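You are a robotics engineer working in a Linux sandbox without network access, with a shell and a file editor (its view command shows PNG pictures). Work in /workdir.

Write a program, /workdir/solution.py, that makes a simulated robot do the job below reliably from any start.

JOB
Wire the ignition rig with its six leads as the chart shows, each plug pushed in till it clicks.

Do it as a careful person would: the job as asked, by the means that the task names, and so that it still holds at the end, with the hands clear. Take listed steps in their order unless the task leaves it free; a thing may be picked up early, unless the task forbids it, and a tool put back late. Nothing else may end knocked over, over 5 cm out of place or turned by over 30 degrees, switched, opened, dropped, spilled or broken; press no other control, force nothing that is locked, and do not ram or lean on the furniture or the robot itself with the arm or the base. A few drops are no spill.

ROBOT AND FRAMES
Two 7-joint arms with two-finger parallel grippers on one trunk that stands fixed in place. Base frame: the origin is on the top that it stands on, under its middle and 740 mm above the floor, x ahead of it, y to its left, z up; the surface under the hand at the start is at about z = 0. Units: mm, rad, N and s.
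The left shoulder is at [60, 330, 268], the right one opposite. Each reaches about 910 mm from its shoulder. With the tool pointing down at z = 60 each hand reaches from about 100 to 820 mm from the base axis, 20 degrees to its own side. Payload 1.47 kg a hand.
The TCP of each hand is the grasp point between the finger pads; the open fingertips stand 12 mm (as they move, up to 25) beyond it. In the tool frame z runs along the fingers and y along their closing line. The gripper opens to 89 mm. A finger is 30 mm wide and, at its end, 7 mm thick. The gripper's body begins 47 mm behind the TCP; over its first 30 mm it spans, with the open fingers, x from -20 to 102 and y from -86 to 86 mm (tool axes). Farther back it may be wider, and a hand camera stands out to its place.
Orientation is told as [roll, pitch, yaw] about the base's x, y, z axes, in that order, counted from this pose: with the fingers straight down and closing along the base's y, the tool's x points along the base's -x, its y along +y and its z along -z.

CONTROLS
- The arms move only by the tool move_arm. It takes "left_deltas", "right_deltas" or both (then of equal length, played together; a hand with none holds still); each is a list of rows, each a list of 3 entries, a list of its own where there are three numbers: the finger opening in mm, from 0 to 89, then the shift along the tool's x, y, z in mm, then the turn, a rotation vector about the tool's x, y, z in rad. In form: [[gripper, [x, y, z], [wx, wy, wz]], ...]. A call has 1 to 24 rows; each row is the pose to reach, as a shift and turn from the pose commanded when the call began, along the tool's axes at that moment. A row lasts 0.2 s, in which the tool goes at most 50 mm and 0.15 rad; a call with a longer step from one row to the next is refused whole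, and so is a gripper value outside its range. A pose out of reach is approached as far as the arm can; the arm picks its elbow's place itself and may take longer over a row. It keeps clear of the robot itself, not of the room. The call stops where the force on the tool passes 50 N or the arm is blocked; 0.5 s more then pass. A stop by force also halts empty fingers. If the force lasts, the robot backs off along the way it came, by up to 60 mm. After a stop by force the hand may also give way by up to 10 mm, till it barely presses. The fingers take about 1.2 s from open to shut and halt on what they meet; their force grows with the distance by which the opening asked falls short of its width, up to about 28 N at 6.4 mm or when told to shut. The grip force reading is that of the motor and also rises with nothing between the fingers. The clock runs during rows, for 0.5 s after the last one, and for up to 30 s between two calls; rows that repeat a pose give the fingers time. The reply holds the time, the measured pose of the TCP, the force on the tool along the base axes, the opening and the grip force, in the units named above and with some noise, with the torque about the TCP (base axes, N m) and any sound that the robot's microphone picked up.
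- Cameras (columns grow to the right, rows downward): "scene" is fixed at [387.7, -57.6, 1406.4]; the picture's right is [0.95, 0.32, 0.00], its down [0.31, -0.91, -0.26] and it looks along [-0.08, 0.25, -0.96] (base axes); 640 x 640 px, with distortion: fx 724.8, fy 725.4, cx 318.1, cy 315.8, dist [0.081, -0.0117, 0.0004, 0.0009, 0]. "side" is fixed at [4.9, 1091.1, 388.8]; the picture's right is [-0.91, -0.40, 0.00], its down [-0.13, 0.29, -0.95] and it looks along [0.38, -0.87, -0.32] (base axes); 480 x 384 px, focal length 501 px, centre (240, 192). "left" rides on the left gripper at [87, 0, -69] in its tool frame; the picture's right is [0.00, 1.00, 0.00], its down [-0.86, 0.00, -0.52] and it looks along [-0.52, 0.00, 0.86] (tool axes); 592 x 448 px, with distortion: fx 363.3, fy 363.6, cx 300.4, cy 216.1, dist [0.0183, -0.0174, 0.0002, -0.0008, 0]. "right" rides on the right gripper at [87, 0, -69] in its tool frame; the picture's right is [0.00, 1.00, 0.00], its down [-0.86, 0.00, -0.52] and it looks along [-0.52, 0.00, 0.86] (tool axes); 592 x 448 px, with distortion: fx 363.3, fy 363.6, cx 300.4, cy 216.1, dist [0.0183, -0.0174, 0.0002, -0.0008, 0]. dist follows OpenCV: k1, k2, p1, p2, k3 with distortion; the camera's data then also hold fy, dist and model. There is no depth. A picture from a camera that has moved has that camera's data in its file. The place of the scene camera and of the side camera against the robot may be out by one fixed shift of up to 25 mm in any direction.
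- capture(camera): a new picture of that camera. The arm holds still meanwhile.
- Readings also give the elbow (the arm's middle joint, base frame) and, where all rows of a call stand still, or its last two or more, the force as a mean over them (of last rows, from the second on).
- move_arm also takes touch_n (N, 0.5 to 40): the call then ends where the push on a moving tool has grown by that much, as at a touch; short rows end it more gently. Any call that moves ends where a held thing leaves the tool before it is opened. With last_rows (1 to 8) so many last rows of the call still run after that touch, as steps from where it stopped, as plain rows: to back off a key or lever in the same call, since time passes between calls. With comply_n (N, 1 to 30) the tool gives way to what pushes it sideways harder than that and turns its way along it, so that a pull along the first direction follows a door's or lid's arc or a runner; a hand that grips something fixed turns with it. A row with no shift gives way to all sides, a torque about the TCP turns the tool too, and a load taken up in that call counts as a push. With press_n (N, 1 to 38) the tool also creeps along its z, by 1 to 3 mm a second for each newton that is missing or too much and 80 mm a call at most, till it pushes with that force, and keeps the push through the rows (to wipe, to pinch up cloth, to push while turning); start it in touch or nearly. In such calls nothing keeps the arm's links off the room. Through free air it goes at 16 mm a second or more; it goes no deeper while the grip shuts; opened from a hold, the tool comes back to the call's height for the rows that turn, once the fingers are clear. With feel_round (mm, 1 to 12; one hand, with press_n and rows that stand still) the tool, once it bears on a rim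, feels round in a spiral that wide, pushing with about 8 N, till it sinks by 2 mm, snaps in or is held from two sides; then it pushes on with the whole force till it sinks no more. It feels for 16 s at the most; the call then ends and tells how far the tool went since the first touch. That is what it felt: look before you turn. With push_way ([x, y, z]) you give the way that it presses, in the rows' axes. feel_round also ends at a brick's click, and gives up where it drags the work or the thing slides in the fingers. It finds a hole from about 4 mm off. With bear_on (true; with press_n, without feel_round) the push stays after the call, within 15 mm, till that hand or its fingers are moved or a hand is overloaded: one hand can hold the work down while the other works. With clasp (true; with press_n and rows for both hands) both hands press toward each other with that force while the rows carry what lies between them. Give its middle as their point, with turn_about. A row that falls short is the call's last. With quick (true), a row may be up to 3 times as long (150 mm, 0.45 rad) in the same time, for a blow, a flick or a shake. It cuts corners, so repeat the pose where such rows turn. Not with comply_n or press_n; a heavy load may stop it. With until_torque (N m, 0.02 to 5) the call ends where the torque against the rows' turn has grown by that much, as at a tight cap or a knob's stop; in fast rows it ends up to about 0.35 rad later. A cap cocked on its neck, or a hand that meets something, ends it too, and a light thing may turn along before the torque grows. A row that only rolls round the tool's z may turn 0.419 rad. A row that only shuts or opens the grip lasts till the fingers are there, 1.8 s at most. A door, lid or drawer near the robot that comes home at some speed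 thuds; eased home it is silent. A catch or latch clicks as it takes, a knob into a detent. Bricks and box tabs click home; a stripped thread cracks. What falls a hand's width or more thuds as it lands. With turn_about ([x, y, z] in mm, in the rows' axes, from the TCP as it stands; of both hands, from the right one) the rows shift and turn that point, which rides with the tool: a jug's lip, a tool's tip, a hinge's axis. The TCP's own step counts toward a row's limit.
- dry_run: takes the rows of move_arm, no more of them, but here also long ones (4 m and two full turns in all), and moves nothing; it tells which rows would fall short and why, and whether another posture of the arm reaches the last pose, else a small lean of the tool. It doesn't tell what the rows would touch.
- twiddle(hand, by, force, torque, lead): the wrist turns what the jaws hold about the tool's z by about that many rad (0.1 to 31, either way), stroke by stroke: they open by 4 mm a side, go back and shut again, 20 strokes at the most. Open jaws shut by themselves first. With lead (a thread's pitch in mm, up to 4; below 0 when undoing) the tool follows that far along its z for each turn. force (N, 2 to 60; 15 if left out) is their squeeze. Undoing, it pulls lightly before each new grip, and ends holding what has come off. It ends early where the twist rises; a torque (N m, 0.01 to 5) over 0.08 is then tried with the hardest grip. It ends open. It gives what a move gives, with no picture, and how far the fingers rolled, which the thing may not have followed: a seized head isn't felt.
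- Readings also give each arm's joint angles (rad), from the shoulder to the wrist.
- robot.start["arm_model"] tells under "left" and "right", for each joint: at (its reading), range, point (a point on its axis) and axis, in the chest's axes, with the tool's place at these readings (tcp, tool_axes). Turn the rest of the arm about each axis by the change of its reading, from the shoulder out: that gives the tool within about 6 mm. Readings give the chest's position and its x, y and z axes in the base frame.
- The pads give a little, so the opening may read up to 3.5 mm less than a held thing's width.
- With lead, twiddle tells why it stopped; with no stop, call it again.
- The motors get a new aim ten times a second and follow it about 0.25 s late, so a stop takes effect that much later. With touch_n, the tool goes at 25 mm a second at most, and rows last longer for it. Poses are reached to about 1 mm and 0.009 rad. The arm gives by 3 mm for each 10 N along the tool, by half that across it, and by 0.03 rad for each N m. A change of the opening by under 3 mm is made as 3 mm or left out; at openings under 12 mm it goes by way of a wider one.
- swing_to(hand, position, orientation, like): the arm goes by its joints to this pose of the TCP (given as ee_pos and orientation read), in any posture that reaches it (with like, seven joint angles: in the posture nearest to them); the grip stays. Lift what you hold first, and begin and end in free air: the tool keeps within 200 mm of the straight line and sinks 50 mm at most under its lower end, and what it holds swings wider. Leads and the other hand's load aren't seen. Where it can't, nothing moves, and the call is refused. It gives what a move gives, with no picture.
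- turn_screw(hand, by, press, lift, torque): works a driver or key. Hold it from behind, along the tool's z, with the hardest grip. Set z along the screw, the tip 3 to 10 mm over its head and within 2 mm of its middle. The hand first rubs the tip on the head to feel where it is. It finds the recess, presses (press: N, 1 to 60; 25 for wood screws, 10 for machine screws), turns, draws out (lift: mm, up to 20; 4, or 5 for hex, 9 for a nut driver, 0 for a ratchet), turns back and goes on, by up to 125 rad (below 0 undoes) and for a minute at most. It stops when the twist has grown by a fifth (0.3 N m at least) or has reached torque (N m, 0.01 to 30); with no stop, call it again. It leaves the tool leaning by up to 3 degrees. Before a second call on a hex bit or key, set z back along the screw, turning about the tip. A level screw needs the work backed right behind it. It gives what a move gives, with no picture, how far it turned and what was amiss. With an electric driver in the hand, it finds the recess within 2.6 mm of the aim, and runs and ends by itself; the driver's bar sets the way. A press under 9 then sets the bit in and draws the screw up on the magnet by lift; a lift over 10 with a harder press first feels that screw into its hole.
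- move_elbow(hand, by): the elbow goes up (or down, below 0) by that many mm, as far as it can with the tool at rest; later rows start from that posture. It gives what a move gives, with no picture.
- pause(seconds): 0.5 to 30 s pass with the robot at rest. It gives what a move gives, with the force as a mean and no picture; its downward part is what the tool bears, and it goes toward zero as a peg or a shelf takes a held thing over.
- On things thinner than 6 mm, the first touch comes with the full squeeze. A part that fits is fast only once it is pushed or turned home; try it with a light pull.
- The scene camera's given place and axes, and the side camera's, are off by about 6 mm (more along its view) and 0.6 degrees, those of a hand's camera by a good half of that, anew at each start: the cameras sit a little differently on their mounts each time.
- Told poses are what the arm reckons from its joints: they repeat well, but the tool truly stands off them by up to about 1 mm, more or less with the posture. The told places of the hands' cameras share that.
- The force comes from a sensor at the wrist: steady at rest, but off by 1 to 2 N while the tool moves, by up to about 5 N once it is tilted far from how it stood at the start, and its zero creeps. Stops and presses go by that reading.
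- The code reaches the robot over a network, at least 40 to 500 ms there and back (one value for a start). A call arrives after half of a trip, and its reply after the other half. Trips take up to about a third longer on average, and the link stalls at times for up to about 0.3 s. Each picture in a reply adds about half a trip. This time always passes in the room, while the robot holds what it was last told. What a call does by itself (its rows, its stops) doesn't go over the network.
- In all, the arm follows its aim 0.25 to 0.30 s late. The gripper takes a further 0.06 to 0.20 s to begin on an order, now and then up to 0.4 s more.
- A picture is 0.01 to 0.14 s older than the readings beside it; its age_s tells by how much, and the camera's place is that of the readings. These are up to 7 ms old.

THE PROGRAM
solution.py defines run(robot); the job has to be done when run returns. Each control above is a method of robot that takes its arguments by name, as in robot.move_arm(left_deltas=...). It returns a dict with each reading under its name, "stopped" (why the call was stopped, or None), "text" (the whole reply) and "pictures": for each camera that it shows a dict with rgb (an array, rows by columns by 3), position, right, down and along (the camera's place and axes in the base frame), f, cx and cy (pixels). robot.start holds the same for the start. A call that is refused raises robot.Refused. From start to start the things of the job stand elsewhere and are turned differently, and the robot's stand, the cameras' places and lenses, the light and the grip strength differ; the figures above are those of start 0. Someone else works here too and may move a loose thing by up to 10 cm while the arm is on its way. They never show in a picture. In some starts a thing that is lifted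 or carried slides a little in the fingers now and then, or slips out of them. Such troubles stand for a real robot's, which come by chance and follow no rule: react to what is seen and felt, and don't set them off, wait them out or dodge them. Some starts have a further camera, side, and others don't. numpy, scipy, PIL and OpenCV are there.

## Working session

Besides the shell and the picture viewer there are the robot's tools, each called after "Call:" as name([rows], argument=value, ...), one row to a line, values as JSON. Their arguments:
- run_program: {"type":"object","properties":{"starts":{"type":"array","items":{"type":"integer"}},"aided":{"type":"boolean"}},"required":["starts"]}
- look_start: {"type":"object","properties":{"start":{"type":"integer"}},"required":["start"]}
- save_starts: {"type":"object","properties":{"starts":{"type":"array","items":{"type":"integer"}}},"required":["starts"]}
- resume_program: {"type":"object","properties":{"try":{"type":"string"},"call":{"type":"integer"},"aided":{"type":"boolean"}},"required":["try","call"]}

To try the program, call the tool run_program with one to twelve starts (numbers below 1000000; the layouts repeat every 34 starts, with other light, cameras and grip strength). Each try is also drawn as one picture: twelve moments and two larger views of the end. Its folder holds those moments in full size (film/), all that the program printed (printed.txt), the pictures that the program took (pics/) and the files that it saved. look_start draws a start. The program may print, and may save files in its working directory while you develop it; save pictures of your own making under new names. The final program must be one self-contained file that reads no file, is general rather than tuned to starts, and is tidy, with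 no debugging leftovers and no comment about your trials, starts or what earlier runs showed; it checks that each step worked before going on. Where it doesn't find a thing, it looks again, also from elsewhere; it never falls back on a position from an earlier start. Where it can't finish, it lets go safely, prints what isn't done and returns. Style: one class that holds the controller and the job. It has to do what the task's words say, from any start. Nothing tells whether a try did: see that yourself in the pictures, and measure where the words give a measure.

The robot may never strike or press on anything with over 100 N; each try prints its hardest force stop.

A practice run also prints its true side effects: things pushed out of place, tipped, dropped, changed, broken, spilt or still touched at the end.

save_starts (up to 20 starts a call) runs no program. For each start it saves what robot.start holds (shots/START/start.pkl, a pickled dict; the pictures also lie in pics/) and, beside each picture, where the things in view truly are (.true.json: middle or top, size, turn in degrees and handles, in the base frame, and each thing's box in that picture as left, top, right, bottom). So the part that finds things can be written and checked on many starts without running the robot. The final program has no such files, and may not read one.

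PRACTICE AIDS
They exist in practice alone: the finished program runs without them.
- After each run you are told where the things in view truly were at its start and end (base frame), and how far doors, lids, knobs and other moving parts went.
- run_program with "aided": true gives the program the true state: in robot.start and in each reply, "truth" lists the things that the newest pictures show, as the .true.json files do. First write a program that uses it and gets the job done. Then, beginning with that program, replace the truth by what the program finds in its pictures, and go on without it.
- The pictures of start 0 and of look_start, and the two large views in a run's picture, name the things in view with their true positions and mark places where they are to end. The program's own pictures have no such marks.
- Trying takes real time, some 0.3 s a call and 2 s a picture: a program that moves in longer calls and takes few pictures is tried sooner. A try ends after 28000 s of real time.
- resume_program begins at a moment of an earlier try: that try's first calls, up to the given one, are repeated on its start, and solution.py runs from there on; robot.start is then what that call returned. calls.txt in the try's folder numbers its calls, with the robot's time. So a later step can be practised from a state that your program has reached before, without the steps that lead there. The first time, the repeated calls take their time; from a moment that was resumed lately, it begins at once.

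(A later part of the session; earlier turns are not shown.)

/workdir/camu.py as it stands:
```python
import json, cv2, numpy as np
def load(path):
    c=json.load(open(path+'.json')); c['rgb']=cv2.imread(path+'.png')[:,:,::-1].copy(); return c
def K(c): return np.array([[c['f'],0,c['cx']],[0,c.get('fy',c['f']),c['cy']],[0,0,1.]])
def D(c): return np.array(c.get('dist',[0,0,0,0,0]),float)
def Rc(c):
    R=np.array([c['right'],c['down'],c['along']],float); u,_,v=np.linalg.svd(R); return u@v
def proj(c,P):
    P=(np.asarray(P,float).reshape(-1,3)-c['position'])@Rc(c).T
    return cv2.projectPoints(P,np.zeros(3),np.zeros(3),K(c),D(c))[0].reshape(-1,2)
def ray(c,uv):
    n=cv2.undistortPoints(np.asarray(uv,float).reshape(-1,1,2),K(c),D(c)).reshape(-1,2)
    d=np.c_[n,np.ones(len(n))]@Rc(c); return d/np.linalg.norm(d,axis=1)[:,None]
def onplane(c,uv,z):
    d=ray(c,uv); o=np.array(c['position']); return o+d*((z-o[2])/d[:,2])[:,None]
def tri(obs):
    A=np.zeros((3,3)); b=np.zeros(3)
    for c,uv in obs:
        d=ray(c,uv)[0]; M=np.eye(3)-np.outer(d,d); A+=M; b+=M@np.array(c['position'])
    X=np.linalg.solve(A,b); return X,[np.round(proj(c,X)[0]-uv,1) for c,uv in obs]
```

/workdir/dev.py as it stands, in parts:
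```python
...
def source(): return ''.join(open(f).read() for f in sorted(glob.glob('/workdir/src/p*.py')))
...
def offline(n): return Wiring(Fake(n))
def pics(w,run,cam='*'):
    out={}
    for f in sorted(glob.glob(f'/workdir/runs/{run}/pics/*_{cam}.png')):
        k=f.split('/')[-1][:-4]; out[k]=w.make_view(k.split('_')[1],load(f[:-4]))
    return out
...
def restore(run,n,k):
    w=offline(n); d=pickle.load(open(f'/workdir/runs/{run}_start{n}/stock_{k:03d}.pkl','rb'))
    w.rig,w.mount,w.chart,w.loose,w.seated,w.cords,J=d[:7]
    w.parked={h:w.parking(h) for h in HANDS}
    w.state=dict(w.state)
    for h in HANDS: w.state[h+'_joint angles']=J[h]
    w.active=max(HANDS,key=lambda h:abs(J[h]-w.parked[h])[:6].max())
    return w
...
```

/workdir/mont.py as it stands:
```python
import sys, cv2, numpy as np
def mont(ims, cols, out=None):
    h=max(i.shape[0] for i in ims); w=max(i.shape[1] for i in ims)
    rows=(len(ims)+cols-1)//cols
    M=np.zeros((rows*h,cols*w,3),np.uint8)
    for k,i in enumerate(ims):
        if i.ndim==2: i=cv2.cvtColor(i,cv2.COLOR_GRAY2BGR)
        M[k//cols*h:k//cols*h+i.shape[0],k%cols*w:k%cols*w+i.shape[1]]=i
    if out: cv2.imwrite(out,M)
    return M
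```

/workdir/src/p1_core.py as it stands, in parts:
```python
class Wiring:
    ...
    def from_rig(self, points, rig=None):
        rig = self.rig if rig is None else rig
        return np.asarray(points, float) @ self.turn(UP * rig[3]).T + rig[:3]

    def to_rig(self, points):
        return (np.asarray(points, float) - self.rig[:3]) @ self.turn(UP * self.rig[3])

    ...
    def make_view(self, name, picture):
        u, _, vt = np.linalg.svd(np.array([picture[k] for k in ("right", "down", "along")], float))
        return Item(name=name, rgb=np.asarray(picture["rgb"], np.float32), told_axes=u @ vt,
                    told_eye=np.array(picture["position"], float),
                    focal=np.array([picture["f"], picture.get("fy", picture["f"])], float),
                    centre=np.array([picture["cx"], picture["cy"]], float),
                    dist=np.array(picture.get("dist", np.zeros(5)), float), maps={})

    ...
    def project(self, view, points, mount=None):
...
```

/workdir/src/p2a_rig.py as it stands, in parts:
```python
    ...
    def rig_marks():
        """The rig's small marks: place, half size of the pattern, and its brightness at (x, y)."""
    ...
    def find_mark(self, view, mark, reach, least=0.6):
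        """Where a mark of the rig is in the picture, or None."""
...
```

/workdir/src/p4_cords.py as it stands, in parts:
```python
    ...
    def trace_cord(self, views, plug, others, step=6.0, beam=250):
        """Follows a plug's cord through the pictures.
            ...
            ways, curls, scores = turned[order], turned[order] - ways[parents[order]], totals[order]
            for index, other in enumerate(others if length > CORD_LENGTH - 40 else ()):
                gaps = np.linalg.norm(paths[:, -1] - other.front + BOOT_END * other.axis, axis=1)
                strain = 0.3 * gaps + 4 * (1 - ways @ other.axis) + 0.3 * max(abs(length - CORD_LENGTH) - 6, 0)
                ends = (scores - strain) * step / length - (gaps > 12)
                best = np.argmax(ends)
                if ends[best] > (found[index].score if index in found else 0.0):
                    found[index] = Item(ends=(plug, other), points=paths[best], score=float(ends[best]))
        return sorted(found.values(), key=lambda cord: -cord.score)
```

```bash
cd /workdir; awk '$1>=431 && $1<=513' runs/008_start5/printed.txt | grep -v "seated\|swing" | cut -c1-150 | head -50; cat > show.py <<'E'
from dev import *
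# show.py run start stock : the last three pictures of that stock with what is known drawn in
run,n=sys.argv[1],int(sys.argv[2]); ims=[]
for k in map(int,sys.argv[3:]):
    w=restore(run,n,k); F=[f for f in sorted(glob.glob(f'runs/{run}_start{n}/pics/*.png')) if '/000_' not in f][k-3:k]
    for f in F[:int(os.environ.get('NV',2))] if (os:=__import__('os')) else 0:
        v=w.make_view(f[:-4].split('_')[-1],load(f[:-4])); im=cv2.resize(cv2.imread(f),None,fx=1.5,fy=1.5,interpolation=cv2.INTER_CUBIC)
        for c in w.cords:
            for p in w.project(v,c.points)*1.5: cv2.circle(im,tuple(map(int,p)),1,(255,0,255),-1)
        for p in w.loose:
            a,b=(w.project(v,[p.front,p.front-28*p.axis])*1.5).astype(int); cv2.arrowedLine(im,tuple(b),tuple(a),(0,255,255),1)
        ims.append(im)
mont(ims,2,'v/show.png')
E
ls runs/008_start5/stock* | tr '\n' ' '; python show.py 008 5 82
```

```text
 431.8 RESULT C True
 431.8 look left [  10. -179.   24.] cost 0.6
 439.7    plug orange [  87.3 -263.8    7. ] az 81 pitch 0 support 0.91
 439.7    plug orange [  37.8 -269.     7. ] az -124 pitch 0 support 0.94
 439.7    plug orange [ 128.6 -270.5    7. ] az 82 pitch -0 support 0.91
 439.7    plug blue [-148.2 -155.9    7. ] az 102 pitch 0 support 0.90
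 439.7    plug blue [-189.2 -164.6    7. ] az 102 pitch -0 support 0.89
 439.7    cord [array([  87., -264.,    7.]), array([ 129., -270.,    7.])] score 0.89 top 5
 439.7    cord [array([-189., -165.,    7.]), array([-148., -156.,    7.])] score 0.84 top 5
 439.7    cord [array([-57.,  70.,  41.]), array([-48., 158.,  41.])] score 0.77 top 120
 439.7 look left [  60. -330.    0.] cost 1.0
 450.2    plug orange [  87.8 -263.7    7. ] az 81 pitch -0 support 0.93
 450.2    plug orange [ 129.3 -270.5    7. ] az 81 pitch -0 support 0.93
 450.2    plug orange [  38.6 -269.     7. ] az -124 pitch -0 support 0.91
 450.2    plug blue [-188.  -164.7    7. ] az 101 pitch -0 support 0.87
 450.2    plug blue [-141.  -181.6    8.9] az 158 pitch 53 support 0.00
 450.2    cord [array([  88., -264.,    7.]), array([ 129., -270.,    7.])] score 0.91 top 7
 450.2    cord [array([-188., -165.,    7.]), array([-148., -156.,    7.])] score 0.84 top 5
 450.2    cord [array([-57.,  70.,  41.]), array([-48., 158.,  41.])] score 0.77 top 120
 450.2 look left [-130. -290.    0.] cost 0.9
 459.9    plug orange [  38.  -269.2    7. ] az -124 pitch 0 support 0.92
 459.9    plug blue [-148.1 -156.3    7. ] az 102 pitch 0 support 0.89
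 459.9    plug blue [-189.3 -165.2    7. ] az 102 pitch 0 support 0.88
 459.9    cord [array([  88., -264.,    7.]), array([ 129., -270.,    7.])] score 0.91 top 7
 459.9    cord [array([-148., -156.,    7.]), array([-189., -165.,    7.])] score 0.85 top 9
 459.9    cord [array([-57.,  70.,  41.]), array([-48., 158.,  41.])] score 0.77 top 120
 459.9 look left [   0. -160.    0.] cost 0.2
 468.0    plug orange [ 127.4 -270.6    6.9] az 82 pitch -0 support 0.92
 468.0    plug orange [  36.8 -269.3    7. ] az -124 pitch 0 support 0.93
 468.0    plug orange [  86.1 -263.9    7. ] az 81 pitch -0 support 0.92
 468.0    plug blue [-190.3 -165.     7. ] az 102 pitch 0 support 0.88
 468.0    plug blue [-149.3 -156.3    7. ] az 102 pitch 0 support 0.89
 468.0    cord [array([  86., -264.,    7.]), array([ 127., -271.,    7.])] score 0.91 top 7
 468.0    cord [array([-149., -156.,    7.]), array([-190., -165.,    7.])] score 0.85 top 9
 468.0    cord [array([-57.,  70.,  41.]), array([-48., 158.,  41.])] score 0.77 top 120
 468.0 look left [ 170. -260.    0.] cost 1.3
 478.4    plug orange [  86.5 -263.2    7. ] az 81 pitch 0 support 0.93
 478.4    plug orange [ 128. -270.    7.] az 81 pitch 0 support 0.93
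 478.4    plug orange [  37.2 -268.6    7. ] az -124 pitch 0 support 0.94
 478.4    cord [array([  86., -263.,    7.]), array([ 128., -270.,    7.])] score 0.91 top 7
 478.4    cord [array([-149., -156.,    7.]), array([-190., -165.,    7.])] score 0.85 top 9
 478.4    cord [array([-57.,  70.,  41.]), array([-48., 158.,  41.])] score 0.77 top 120
 478.4 look left [-190. -130.    0.] cost 0.9
 486.8    plug orange [  37.9 -269.5    7. ] az -123 pitch 0 support 0.91
 486.8    plug blue [-189.8 -165.6    7. ] az 102 pitch 0 support 0.86
 486.8    plug blue [-148.5 -156.7    7. ] az 102 pitch 0 support 0.85
 486.8    cord [array([  86., -263.,    7.]), array([ 128., -270.,    7.])] score 0.91 top 7
 486.8    cord [array([-190., -166.,    7.]), array([-149., -157.,    7.])] score 0.89 top 7
 486.8    cord [array([-57.,  70.,  41.]), array([-48., 158.,  41.])] score 0.77 top 120
 486.8 look left [ -60. -460.    0.] cost 1.7
runs/008_start5/stock_009.pkl runs/008_start5/stock_020.pkl runs/008_start5/stock_031.pkl runs/008_start5/stock_042.pkl runs/008_start5/stock_053.pkl runs/008_start5/stock_064.pkl runs/008_start5/stock_075.pkl runs/008_start5/stock_078.pkl runs/008_start5/stock_089.pkl runs/008_start5/stock_092.pkl runs/008_start5/stock_095.pkl runs/008_start5/stock_098.pkl runs/008_start5/stock_101.pkl runs/008_start5/stock_104.pkl runs/008_start5/stock_107.pkl runs/008_start5/stock_110.pkl runs/008_start5/stock_113.pkl runs/008_start5/stock_124.pkl runs/008_start5/stock_135.pkl runs/008_start5/stock_146.pkl Traceback (most recent call last):
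  File "/workdir/show.py", line 5, in <module>
    w=restore(run,n,k); F=[f for f in sorted(glob.glob(f'runs/{run}_start{n}/pics/*.png')) if '/000_' not in f][k-3:k]
  File "/workdir/dev.py", line 17, in restore
    w=offline(n); d=pickle.load(open(f'/workdir/runs/{run}_start{n}/stock_{k:03d}.pkl','rb'))
                                ~~~~^^^^^^^^^^^^^^^^^^^^^^^^^^^^^^^^^^^^^^^^^^^^^^^^^^^^^^^^
FileNotFoundError: [Errno 2] No such file or directory: '/workdir/runs/008_start5/stock_082.pkl'
```

```bash
cd /workdir; python show.py 008 5 89 98
```

```text
(no output)
```

View /workdir/v/show.png

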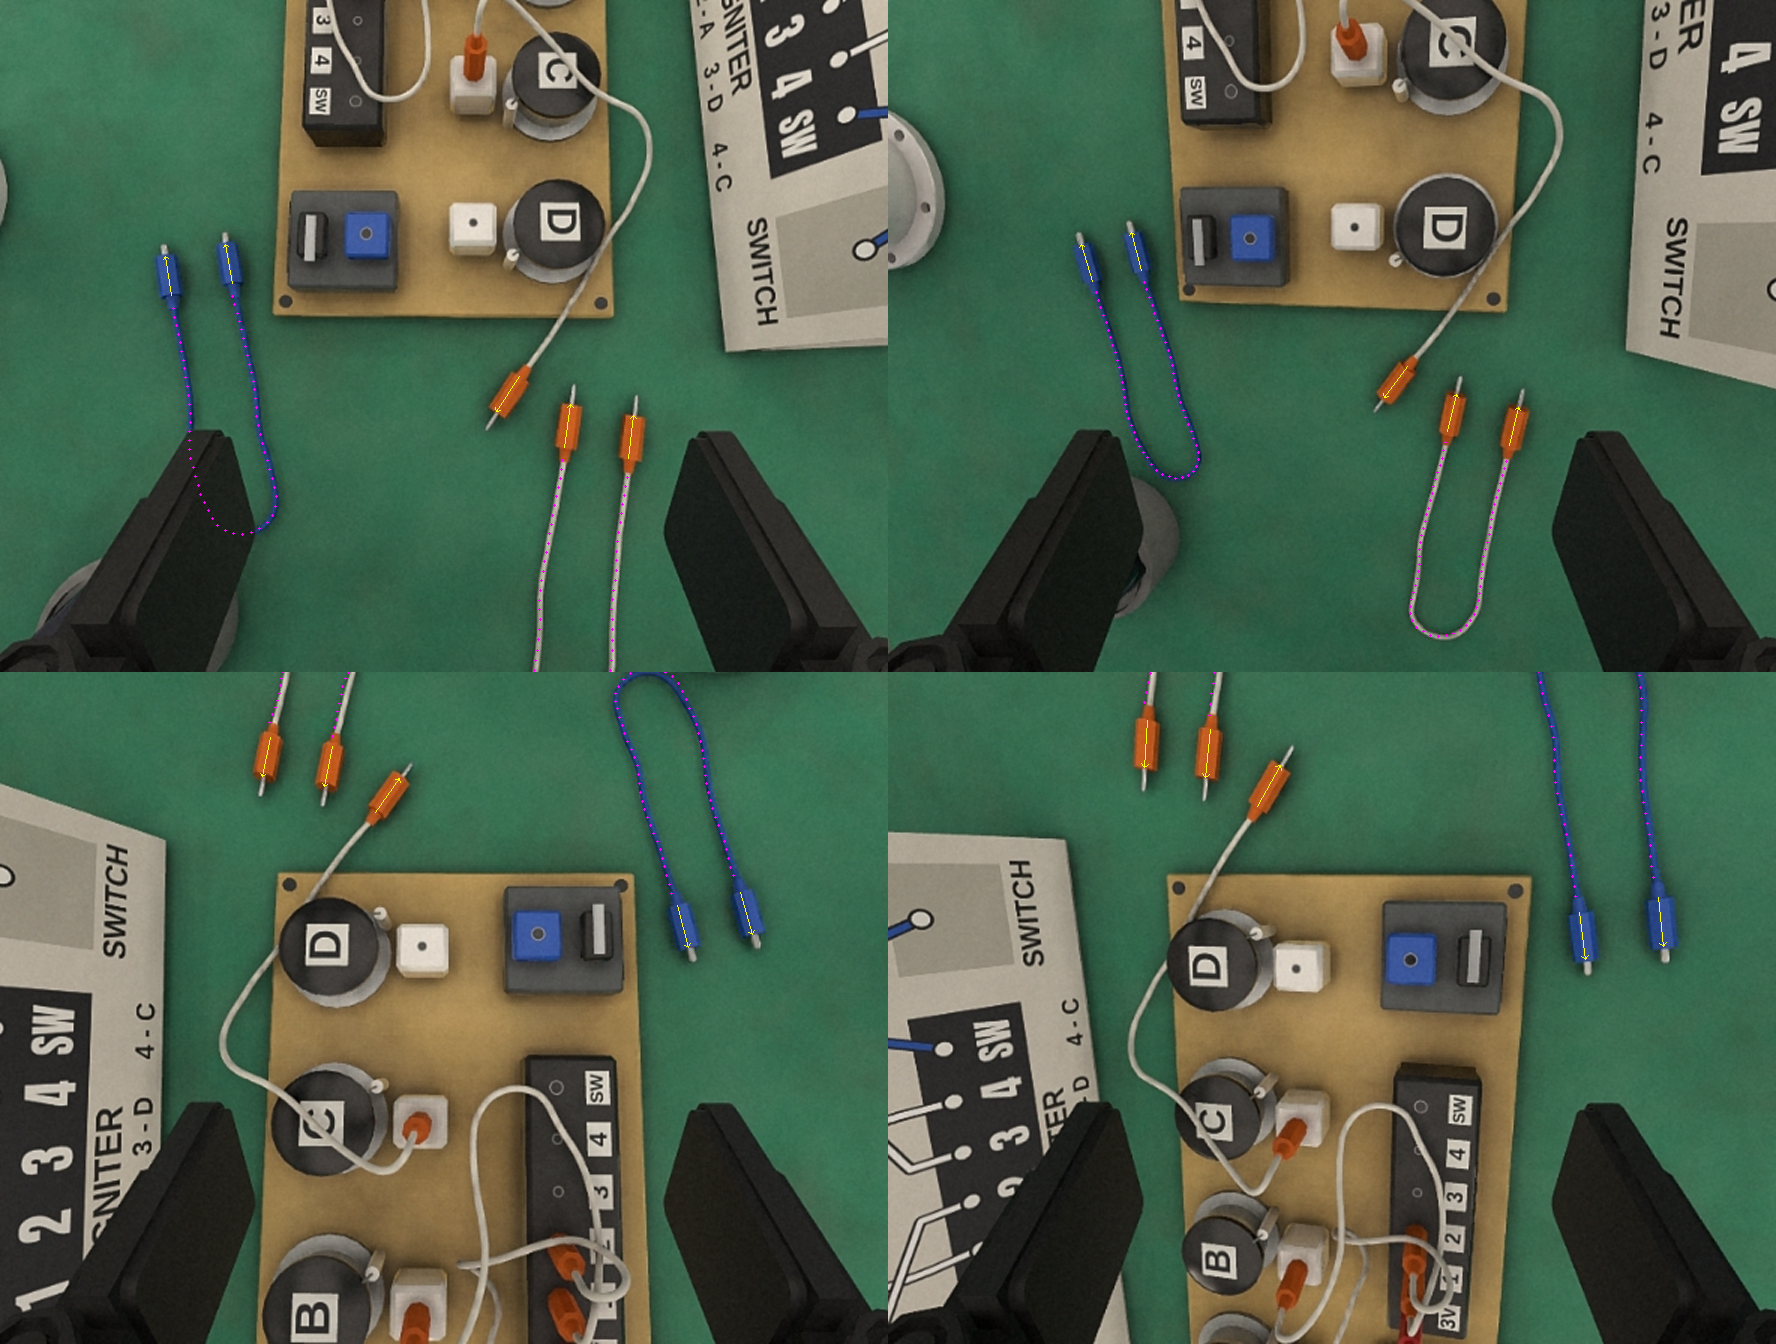

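```bash
cd /workdir; python t_ba.py 008 5 | head -2; cat > t_tr.py <<'E'
from dev import *
run,n,k='008',5,98
w=restore(run,n,k); F=[f for f in sorted(glob.glob(f'runs/{run}_start{n}/pics/*.png')) if '/000_' not in f][k-3:k]
V=[w.make_view(f[:-4].split('_')[-1],load(f[:-4])) for f in F]
import types
src=source().replace("        return sorted(found.values(), key=lambda cord: -cord.score)","        self.dbg=(paths,scores)\n        return sorted(found.values(), key=lambda cord: -cord.score)")
exec(src); w.__class__=Wiring
C=w.seated['C']; L=[p for p in w.loose if abs(w.to_rig(p.front)[0]-37)<5][0]
ims=[]
for a,b in ((C,L),(L,C)):
    print([(c.score) for c in w.trace_cord(V,a,[b])],w.dbg[1].max())
    P=w.dbg[0][np.argmax(w.dbg[1])]; print(w.to_rig(P[::3]).round().T)
    for v in V[:2]:
        im=cv2.resize(np.uint8(v.rgb[...,::-1]),None,fx=1.5,fy=1.5,interpolation=cv2.INTER_CUBIC)
        for p in w.project(v,P)*1.5: cv2.circle(im,tuple(map(int,p)),2,(255,0,255),-1)
        ims.append(im)
mont(ims,2,'v/show.png')
E
python t_tr.py
```

```text
first [-0.98 -0.39 -0.45] -6.0004451323864005 [-1.37  0.1   0.52] [ 4.83 -3.69 -4.26]
all   [-0.43 -0.34 -0.59] -1.7200680623908893 [-1.37  0.1   0.52] [ 4.83 -3.69 -4.26]
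[] 27.29694827368819
[[  20.   20.   16.   11.   10.   14.   16.   22.   26.   32.   36.   37.   39.   43.   52.   65.   77.   86.   96.  106.  113.]
 [ -49.  -49.  -54.  -62.  -69.  -70.  -71.  -76.  -83.  -89. -100. -116. -134. -144. -143. -137. -131. -127. -124. -125. -129.]
 [  78.   96.  112.  128.  144.  162.  180.  196.  212.  228.  241.  249.  249.  236.  221.  209.  198.  183.  168.  154.  138.]]
[] 43.083916984801455
[[  58.   69.   79.   86.   96.  105.  114.  124.  133.  138.  134.  123.  107.   91.   78.   65.   52.   38.   30.   27.   27.]
 [-239. -225. -210. -194. -179. -164. -149. -133. -118. -102.  -88.  -79.  -73.  -67.  -59.  -48.  -37.  -34.  -40.  -51.  -64.]
 [   7.    7.   10.   15.   17.   18.   17.   17.   17.   23.   33.   43.   50.   57.   65.   71.   75.   86.  101.  114.  127.]]
```

```bash
cd /workdir; awk '$1>=206 && $1<=214' runs/008_start16/printed.txt | cut -c1-150; NV=3 python show.py 008 16 42; python - <<'E'
import cv2
im=cv2.imread('/workdir/v/show.png'); cv2.imwrite('/workdir/v/show.png',cv2.resize(im,None,fx=.8,fy=.8,interpolation=cv2.INTER_AREA))
E
```

```text
 206.8 RESULT battery True
 206.8 look right [-39. 233.  24.] cost 0.2
 213.8    plug orange [ 91.6 254.1   6.6] az 103 pitch 10 support 0.96
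 213.8    plug orange [ 77.7 235.    6.8] az 46 pitch 22 support 0.87
 213.8    plug orange [ 25.6 151.   40.7] az -51 pitch 89 support 0.86
 213.8    plug red [-32.2 166.7  33.2] az -3 pitch 50 support 0.94
 213.8    seated A [3.86 5.33 0.02] 0.86 3
 213.8    seated battery [ 1.22 -0.19  0.52] 0.00 0
 213.8    cord [array([19., 50., 41.]), array([ 78., 235.,   7.])] score 0.81 top 101
 213.8    cord [array([ 92., 254.,   7.]), array([ 19., 150.,  41.])] score 0.77 top 99
 213.8 NO PLAN ('red', 'battery', '3V')
 213.8 look right [  60. -330.    0.] cost 1.4
```

View /workdir/v/show.png

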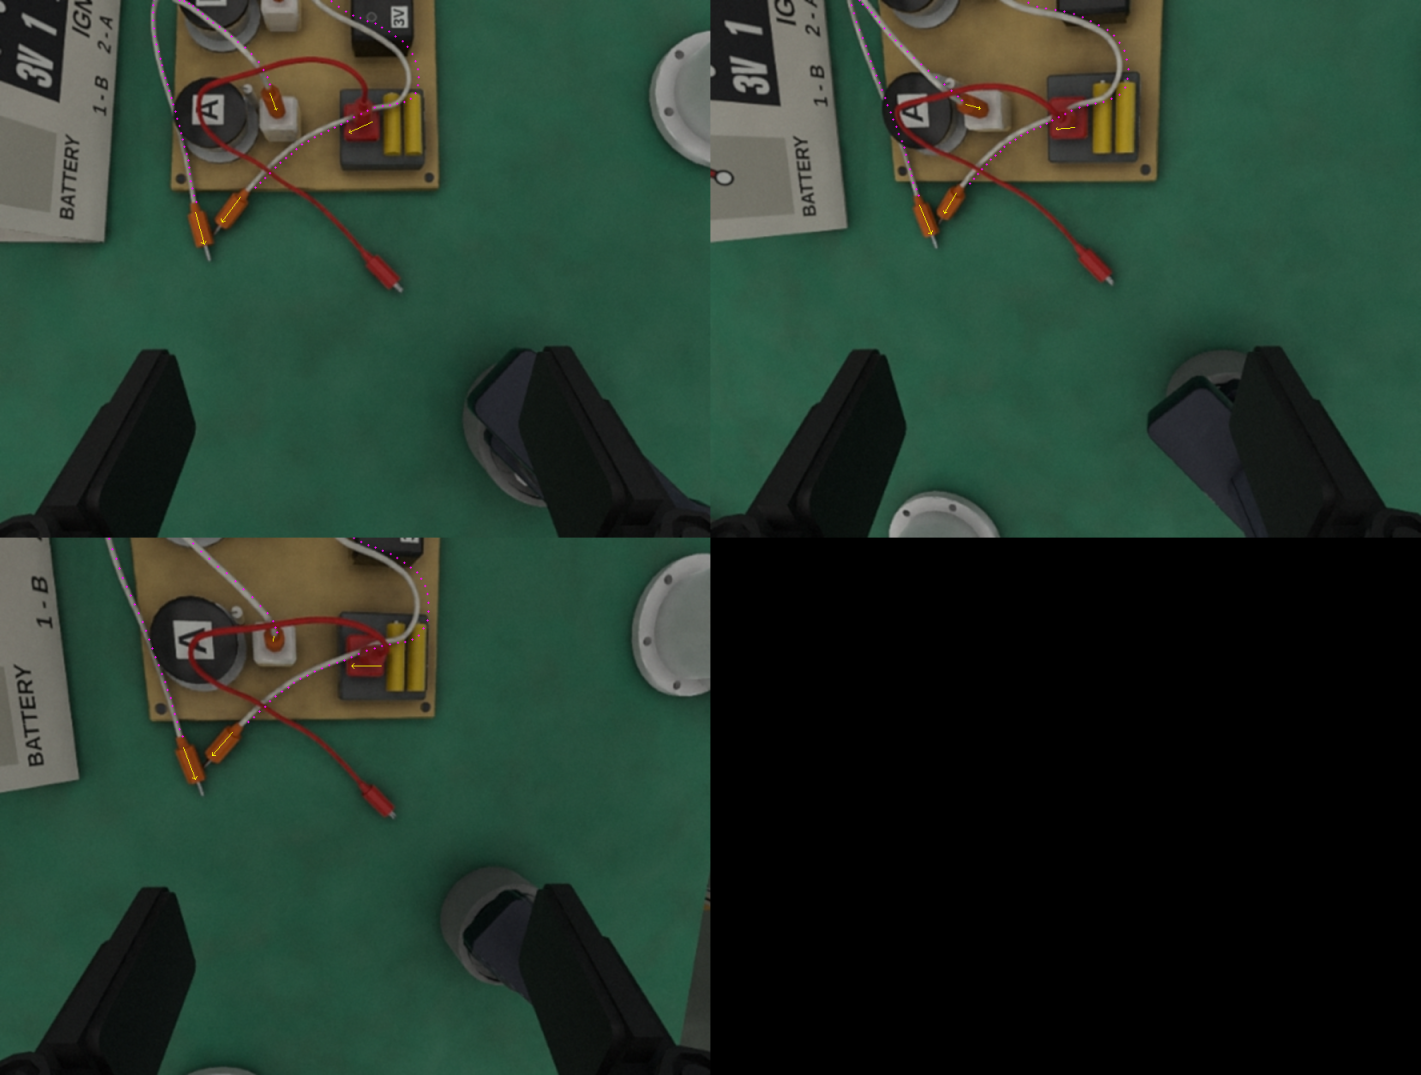

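```bash
cd /workdir; cat > t_ba2.py <<'E'
from dev import *
TRUE={0:(330,250,0,0),31:(330,250,0,0),5:(410,155,0,-np.pi/4),16:(410,-155,0,np.pi/4)}
import os
for n in (31,5,16,0):
    w=offline(n); run='008'
    rig,mount=pickle.load(open(sorted(glob.glob(f'runs/{run}_start{n}/stock*'))[0],'rb'))[:2]
    w.rig,w.mount=rig.copy(),dict(mount); marks=w.rig_marks(); nm='right' if n==16 else 'left'
    def fit(S,sv=0.5,sm=0.15):
        def res(x):
            out=[]
            for v,P,U in S:
                e=w.project(v,w.from_rig(P,x[:4]),x[4:])-U
                out.append(((e-(1-1/np.sqrt(1+len(P)*(sv/sm)**2))*np.median(e,0))/sm).ravel())
            return np.concatenate(out+[x[4:]/[3,3,3,.006,.006,.006],[x[2]/1]])
        return least_squares(res,np.r_[w.rig,w.mount[nm]],loss='soft_l1',f_scale=1.5,x_scale='jac').x
    if not os.path.exists(f'v/S{n}.pkl'):
        V=[v for k,v in pics(w,f'{run}_start{n}',nm).items() if not k.startswith('000')]
        for reach in (7,3):
            S=[]
            for v in V:
                f=[(m[0],w.find_mark(v,m,reach,0.7)) for m in marks.values()]; f=[x for x in f if x[1] is not None]
                if len(f)>=3: S.append((Item(**{k:x for k,x in vars(v).items() if k not in('rgb','maps')}),np.array([x[0] for x in f],float),np.array([x[1] for x in f])))
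            x=fit(S,0); w.rig=x[:4]; w.mount[nm]=x[4:]
        pickle.dump(S,open(f'v/S{n}.pkl','wb'))
    S=pickle.load(open(f'v/S{n}.pkl','rb')); print(n,len(S),[len(s[1]) for s in S[:14]])
    for sv in (0,0.5):
        for k in (3,6,9,14,25,len(S)):
            t=time.time(); x=fit(S[:k],sv); print('  sv',sv,'k %3d'%k,x[:3]-TRUE[n][:3],'%5.1f'%(1e3*(x[3]-TRUE[n][3])),x[4:7],1e3*x[7:],'%.1fs'%(time.time()-t))
E
python t_ba2.py
```

```text
31 110 [24, 19, 19, 6, 7, 4, 4, 7, 4, 5, 4, 10, 10, 7]
  sv 0 k   3 [-1.93 -0.64 -0.11]  17.6 [0.11 2.46 2.79] [ -1.98   4.67 -15.35] 0.0s
  sv 0 k   6 [-0.01 -0.9  -0.33]   3.4 [1.27 2.46 3.14] [-2.37  5.98 -0.87] 0.0s
  sv 0 k   9 [ 0.03  0.14 -0.45]   1.6 [1.39 0.76 3.28] [-4.44  5.24  0.2 ] 0.1s
  sv 0 k  14 [-0.04  0.28 -0.68]   1.2 [1.28 0.32 3.38] [-5.21  5.29  0.3 ] 0.1s
  sv 0 k  25 [ 0.23  0.33 -0.68]   1.5 [0.89 0.35 3.49] [-4.96  6.94  0.43] 0.1s
  sv 0 k 110 [ 0.21  0.42 -0.73]   0.7 [0.46 0.2  3.57] [-5.38  8.04  1.62] 0.1s
  sv 0.5 k   3 [-0.93  0.62 -0.3 ]   6.5 [0.21 0.45 3.02] [-3.16  5.96 -4.37] 0.0s
  sv 0.5 k   6 [-0.19  0.55 -0.45]   3.3 [1.02 0.58 3.17] [-3.14  5.52 -1.15] 0.1s
  sv 0.5 k   9 [-0.21  0.54 -0.65]   2.3 [1.01 0.63 3.36] [-3.55  4.97 -0.3 ] 0.1s
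  sv 0.5 k  14 [ 0.08  0.27 -0.47]   2.1 [1.11 0.64 3.21] [-3.76  6.08 -0.17] 0.5s
  sv 0.5 k  25 [ 0.1   0.39 -0.65]   2.5 [1.17 0.56 3.39] [-3.74  5.94 -0.57] 0.4s
  sv 0.5 k 110 [ 0.13  0.47 -0.62]   1.6 [1.06 0.46 3.46] [-4.33  5.83  0.34] 2.6s
5 98 [23, 23, 21, 5, 5, 4, 3, 4, 4, 9, 4, 3, 10, 9]
  sv 0 k   3 [-1.1  -0.35 -0.52]  -4.5 [-0.63 -0.04  0.4 ] [ 4.52 -4.32 -1.41] 0.0s
  sv 0 k   6 [-0.52 -0.13 -0.56]  -2.8 [-1.21  0.33  0.46] [ 5.02 -4.12 -3.08] 0.0s
  sv 0 k   9 [-0.48 -0.32 -0.68]  -2.4 [-1.43 -0.01  0.64] [ 4.58 -3.52 -3.71] 0.0s
  sv 0 k  14 [-0.56 -0.23 -0.51]  -2.9 [-0.54 -0.09  0.56] [ 4.06 -5.87 -3.29] 0.1s
  sv 0 k  25 [-0.59 -0.08 -0.44]  -3.1 [-0.91  0.29  0.38] [ 4.95 -4.89 -3.02] 0.2s
  sv 0 k  98 [-0.44 -0.33 -0.6 ]  -1.7 [-1.37  0.12  0.54] [ 4.89 -3.64 -4.29] 0.1s
  sv 0.5 k   3 [-1.13 -0.56 -0.22]  -2.9 [-0.72 -0.32  0.13] [ 4.99 -4.6  -3.  ] 0.1s
  sv 0.5 k   6 [-0.72 -0.15 -0.49]  -2.9 [-1.34  0.26  0.42] [ 5.19 -4.32 -3.09] 0.1s
  sv 0.5 k   9 [-0.68 -0.15 -0.53]  -2.9 [-1.35  0.28  0.44] [ 5.36 -4.39 -3.1 ] 0.1s
  sv 0.5 k  14 [-0.45 -0.11 -0.42]  -2.1 [-1.03  0.07  0.45] [ 4.63 -4.7  -3.78] 0.1s
  sv 0.5 k  25 [-0.52 -0.23 -0.46]  -2.1 [-1.11  0.03  0.48] [ 4.73 -4.78 -3.64] 0.3s
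  sv 0.5 k  98 [-0.33 -0.15 -0.61]  -1.6 [-1.4   0.16  0.67] [ 5.23 -4.3  -4.17] 0.8s
16 76 [23, 21, 21, 4, 5, 4, 4, 4, 5, 8, 3, 9, 8, 7]
  sv 0 k   3 [-1.84 -1.31 -0.23]   7.7 [-0.95  0.21 -0.98] [-0.75  5.02 -0.71] 0.0s
  sv 0 k   6 [-0.16  0.18 -0.37]  -1.2 [ 1.1  -1.77 -1.02] [-2.22  3.72  7.79] 0.0s
  sv 0 k   9 [-0.02  0.16 -0.49]  -0.1 [ 1.08 -1.15 -0.82] [-0.37  4.18  6.97] 0.1s
  sv 0 k  14 [-0.04  0.44 -0.74]  -0.3 [ 0.51 -1.47 -0.58] [-0.4   5.61  6.94] 0.1s
  sv 0 k  25 [ 0.16  0.35 -0.74]   0.1 [ 0.59 -1.24 -0.8 ] [-0.08  6.04  6.54] 0.1s
  sv 0 k  76 [ 0.1   0.35 -0.49]  -0.2 [ 0.37 -1.39 -0.98] [-0.05  6.5   7.15] 0.1s
  sv 0.5 k   3 [-0.92  0.29 -0.27]   1.6 [-0.26 -1.52 -1.12] [-0.51  5.71  5.13] 0.1s
  sv 0.5 k   6 [-0.25  0.33  0.06]   0.4 [ 0.63 -1.38 -1.48] [-0.15  5.91  6.11] 0.0s
  sv 0.5 k   9 [-0.25  0.4  -0.22]  -0.5 [ 0.46 -1.52 -1.19] [-0.21  5.64  7.16] 0.1s
  sv 0.5 k  14 [ 0.4   0.15 -0.52]   0.2 [ 0.51 -1.26 -0.84] [-0.63  5.86  6.24] 0.1s
  sv 0.5 k  25 [ 0.42  0.22 -0.6 ]   0.7 [ 0.65 -1.22 -0.76] [0.16 5.84 6.03] 0.4s
  sv 0.5 k  76 [ 0.34  0.12 -0.49]  -0.5 [ 0.68 -1.23 -0.88] [0.88 5.43 7.19] 0.6s
0 70 [24, 20, 20, 7, 8, 5, 4, 6, 4, 4, 6, 5, 4, 16]
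  sv 0 k   3 [ 1.14  0.49 -0.72]   2.6 [ 0.58 -3.2   1.61] [-0.96 -0.01  3.41] 0.0s
  sv 0 k   6 [ 0.24  0.14 -0.64]   0.1 [-0.2  -2.5   1.53] [ 0.13 -0.45  5.75] 0.0s
  sv 0 k   9 [ 0.42  0.22 -0.6 ]  -0.3 [-0.07 -2.58  1.63] [ 0.2  -0.41  6.05] 0.1s
  sv 0 k  14 [ 0.01  0.28 -0.29]  -0.7 [-1.49 -2.8   1.25] [-0.31  2.51  6.49] 0.1s
  sv 0 k  25 [ 0.14  0.26 -0.4 ]  -0.6 [-1.44 -2.91  1.42] [-0.7   2.66  6.7 ] 0.1s
  sv 0 k  70 [ 0.13  0.45 -0.28]  -0.6 [-1.35 -2.62  1.52] [0.5  2.48 6.51] 0.1s
  sv 0.5 k   3 [-0.61 -0.12 -0.32]   0.1 [-1.28 -2.56  1.15] [-0.7  -0.15  5.92] 0.0s
  sv 0.5 k   6 [-0.11 -0.52 -0.67]  -0.5 [-0.6  -2.03  1.47] [-0.27 -0.38  6.47] 0.1s
  sv 0.5 k   9 [-0.12 -0.38 -0.64]  -0.3 [-0.6  -2.28  1.44] [-0.17 -0.34  6.31] 0.2s
  sv 0.5 k  14 [-0.21 -0.01 -0.42]  -0.5 [-0.95 -2.81  1.2 ] [-0.11  0.55  6.27] 0.3s
  sv 0.5 k  25 [-0.02  0.09 -0.61]  -0.3 [-0.79 -2.98  1.45] [-0.35  0.59  6.18] 0.3s
  sv 0.5 k  70 [-0.01  0.26 -0.5 ]  -0.6 [-0.92 -2.82  1.44] [0.35 0.8  6.49] 1.0s
```

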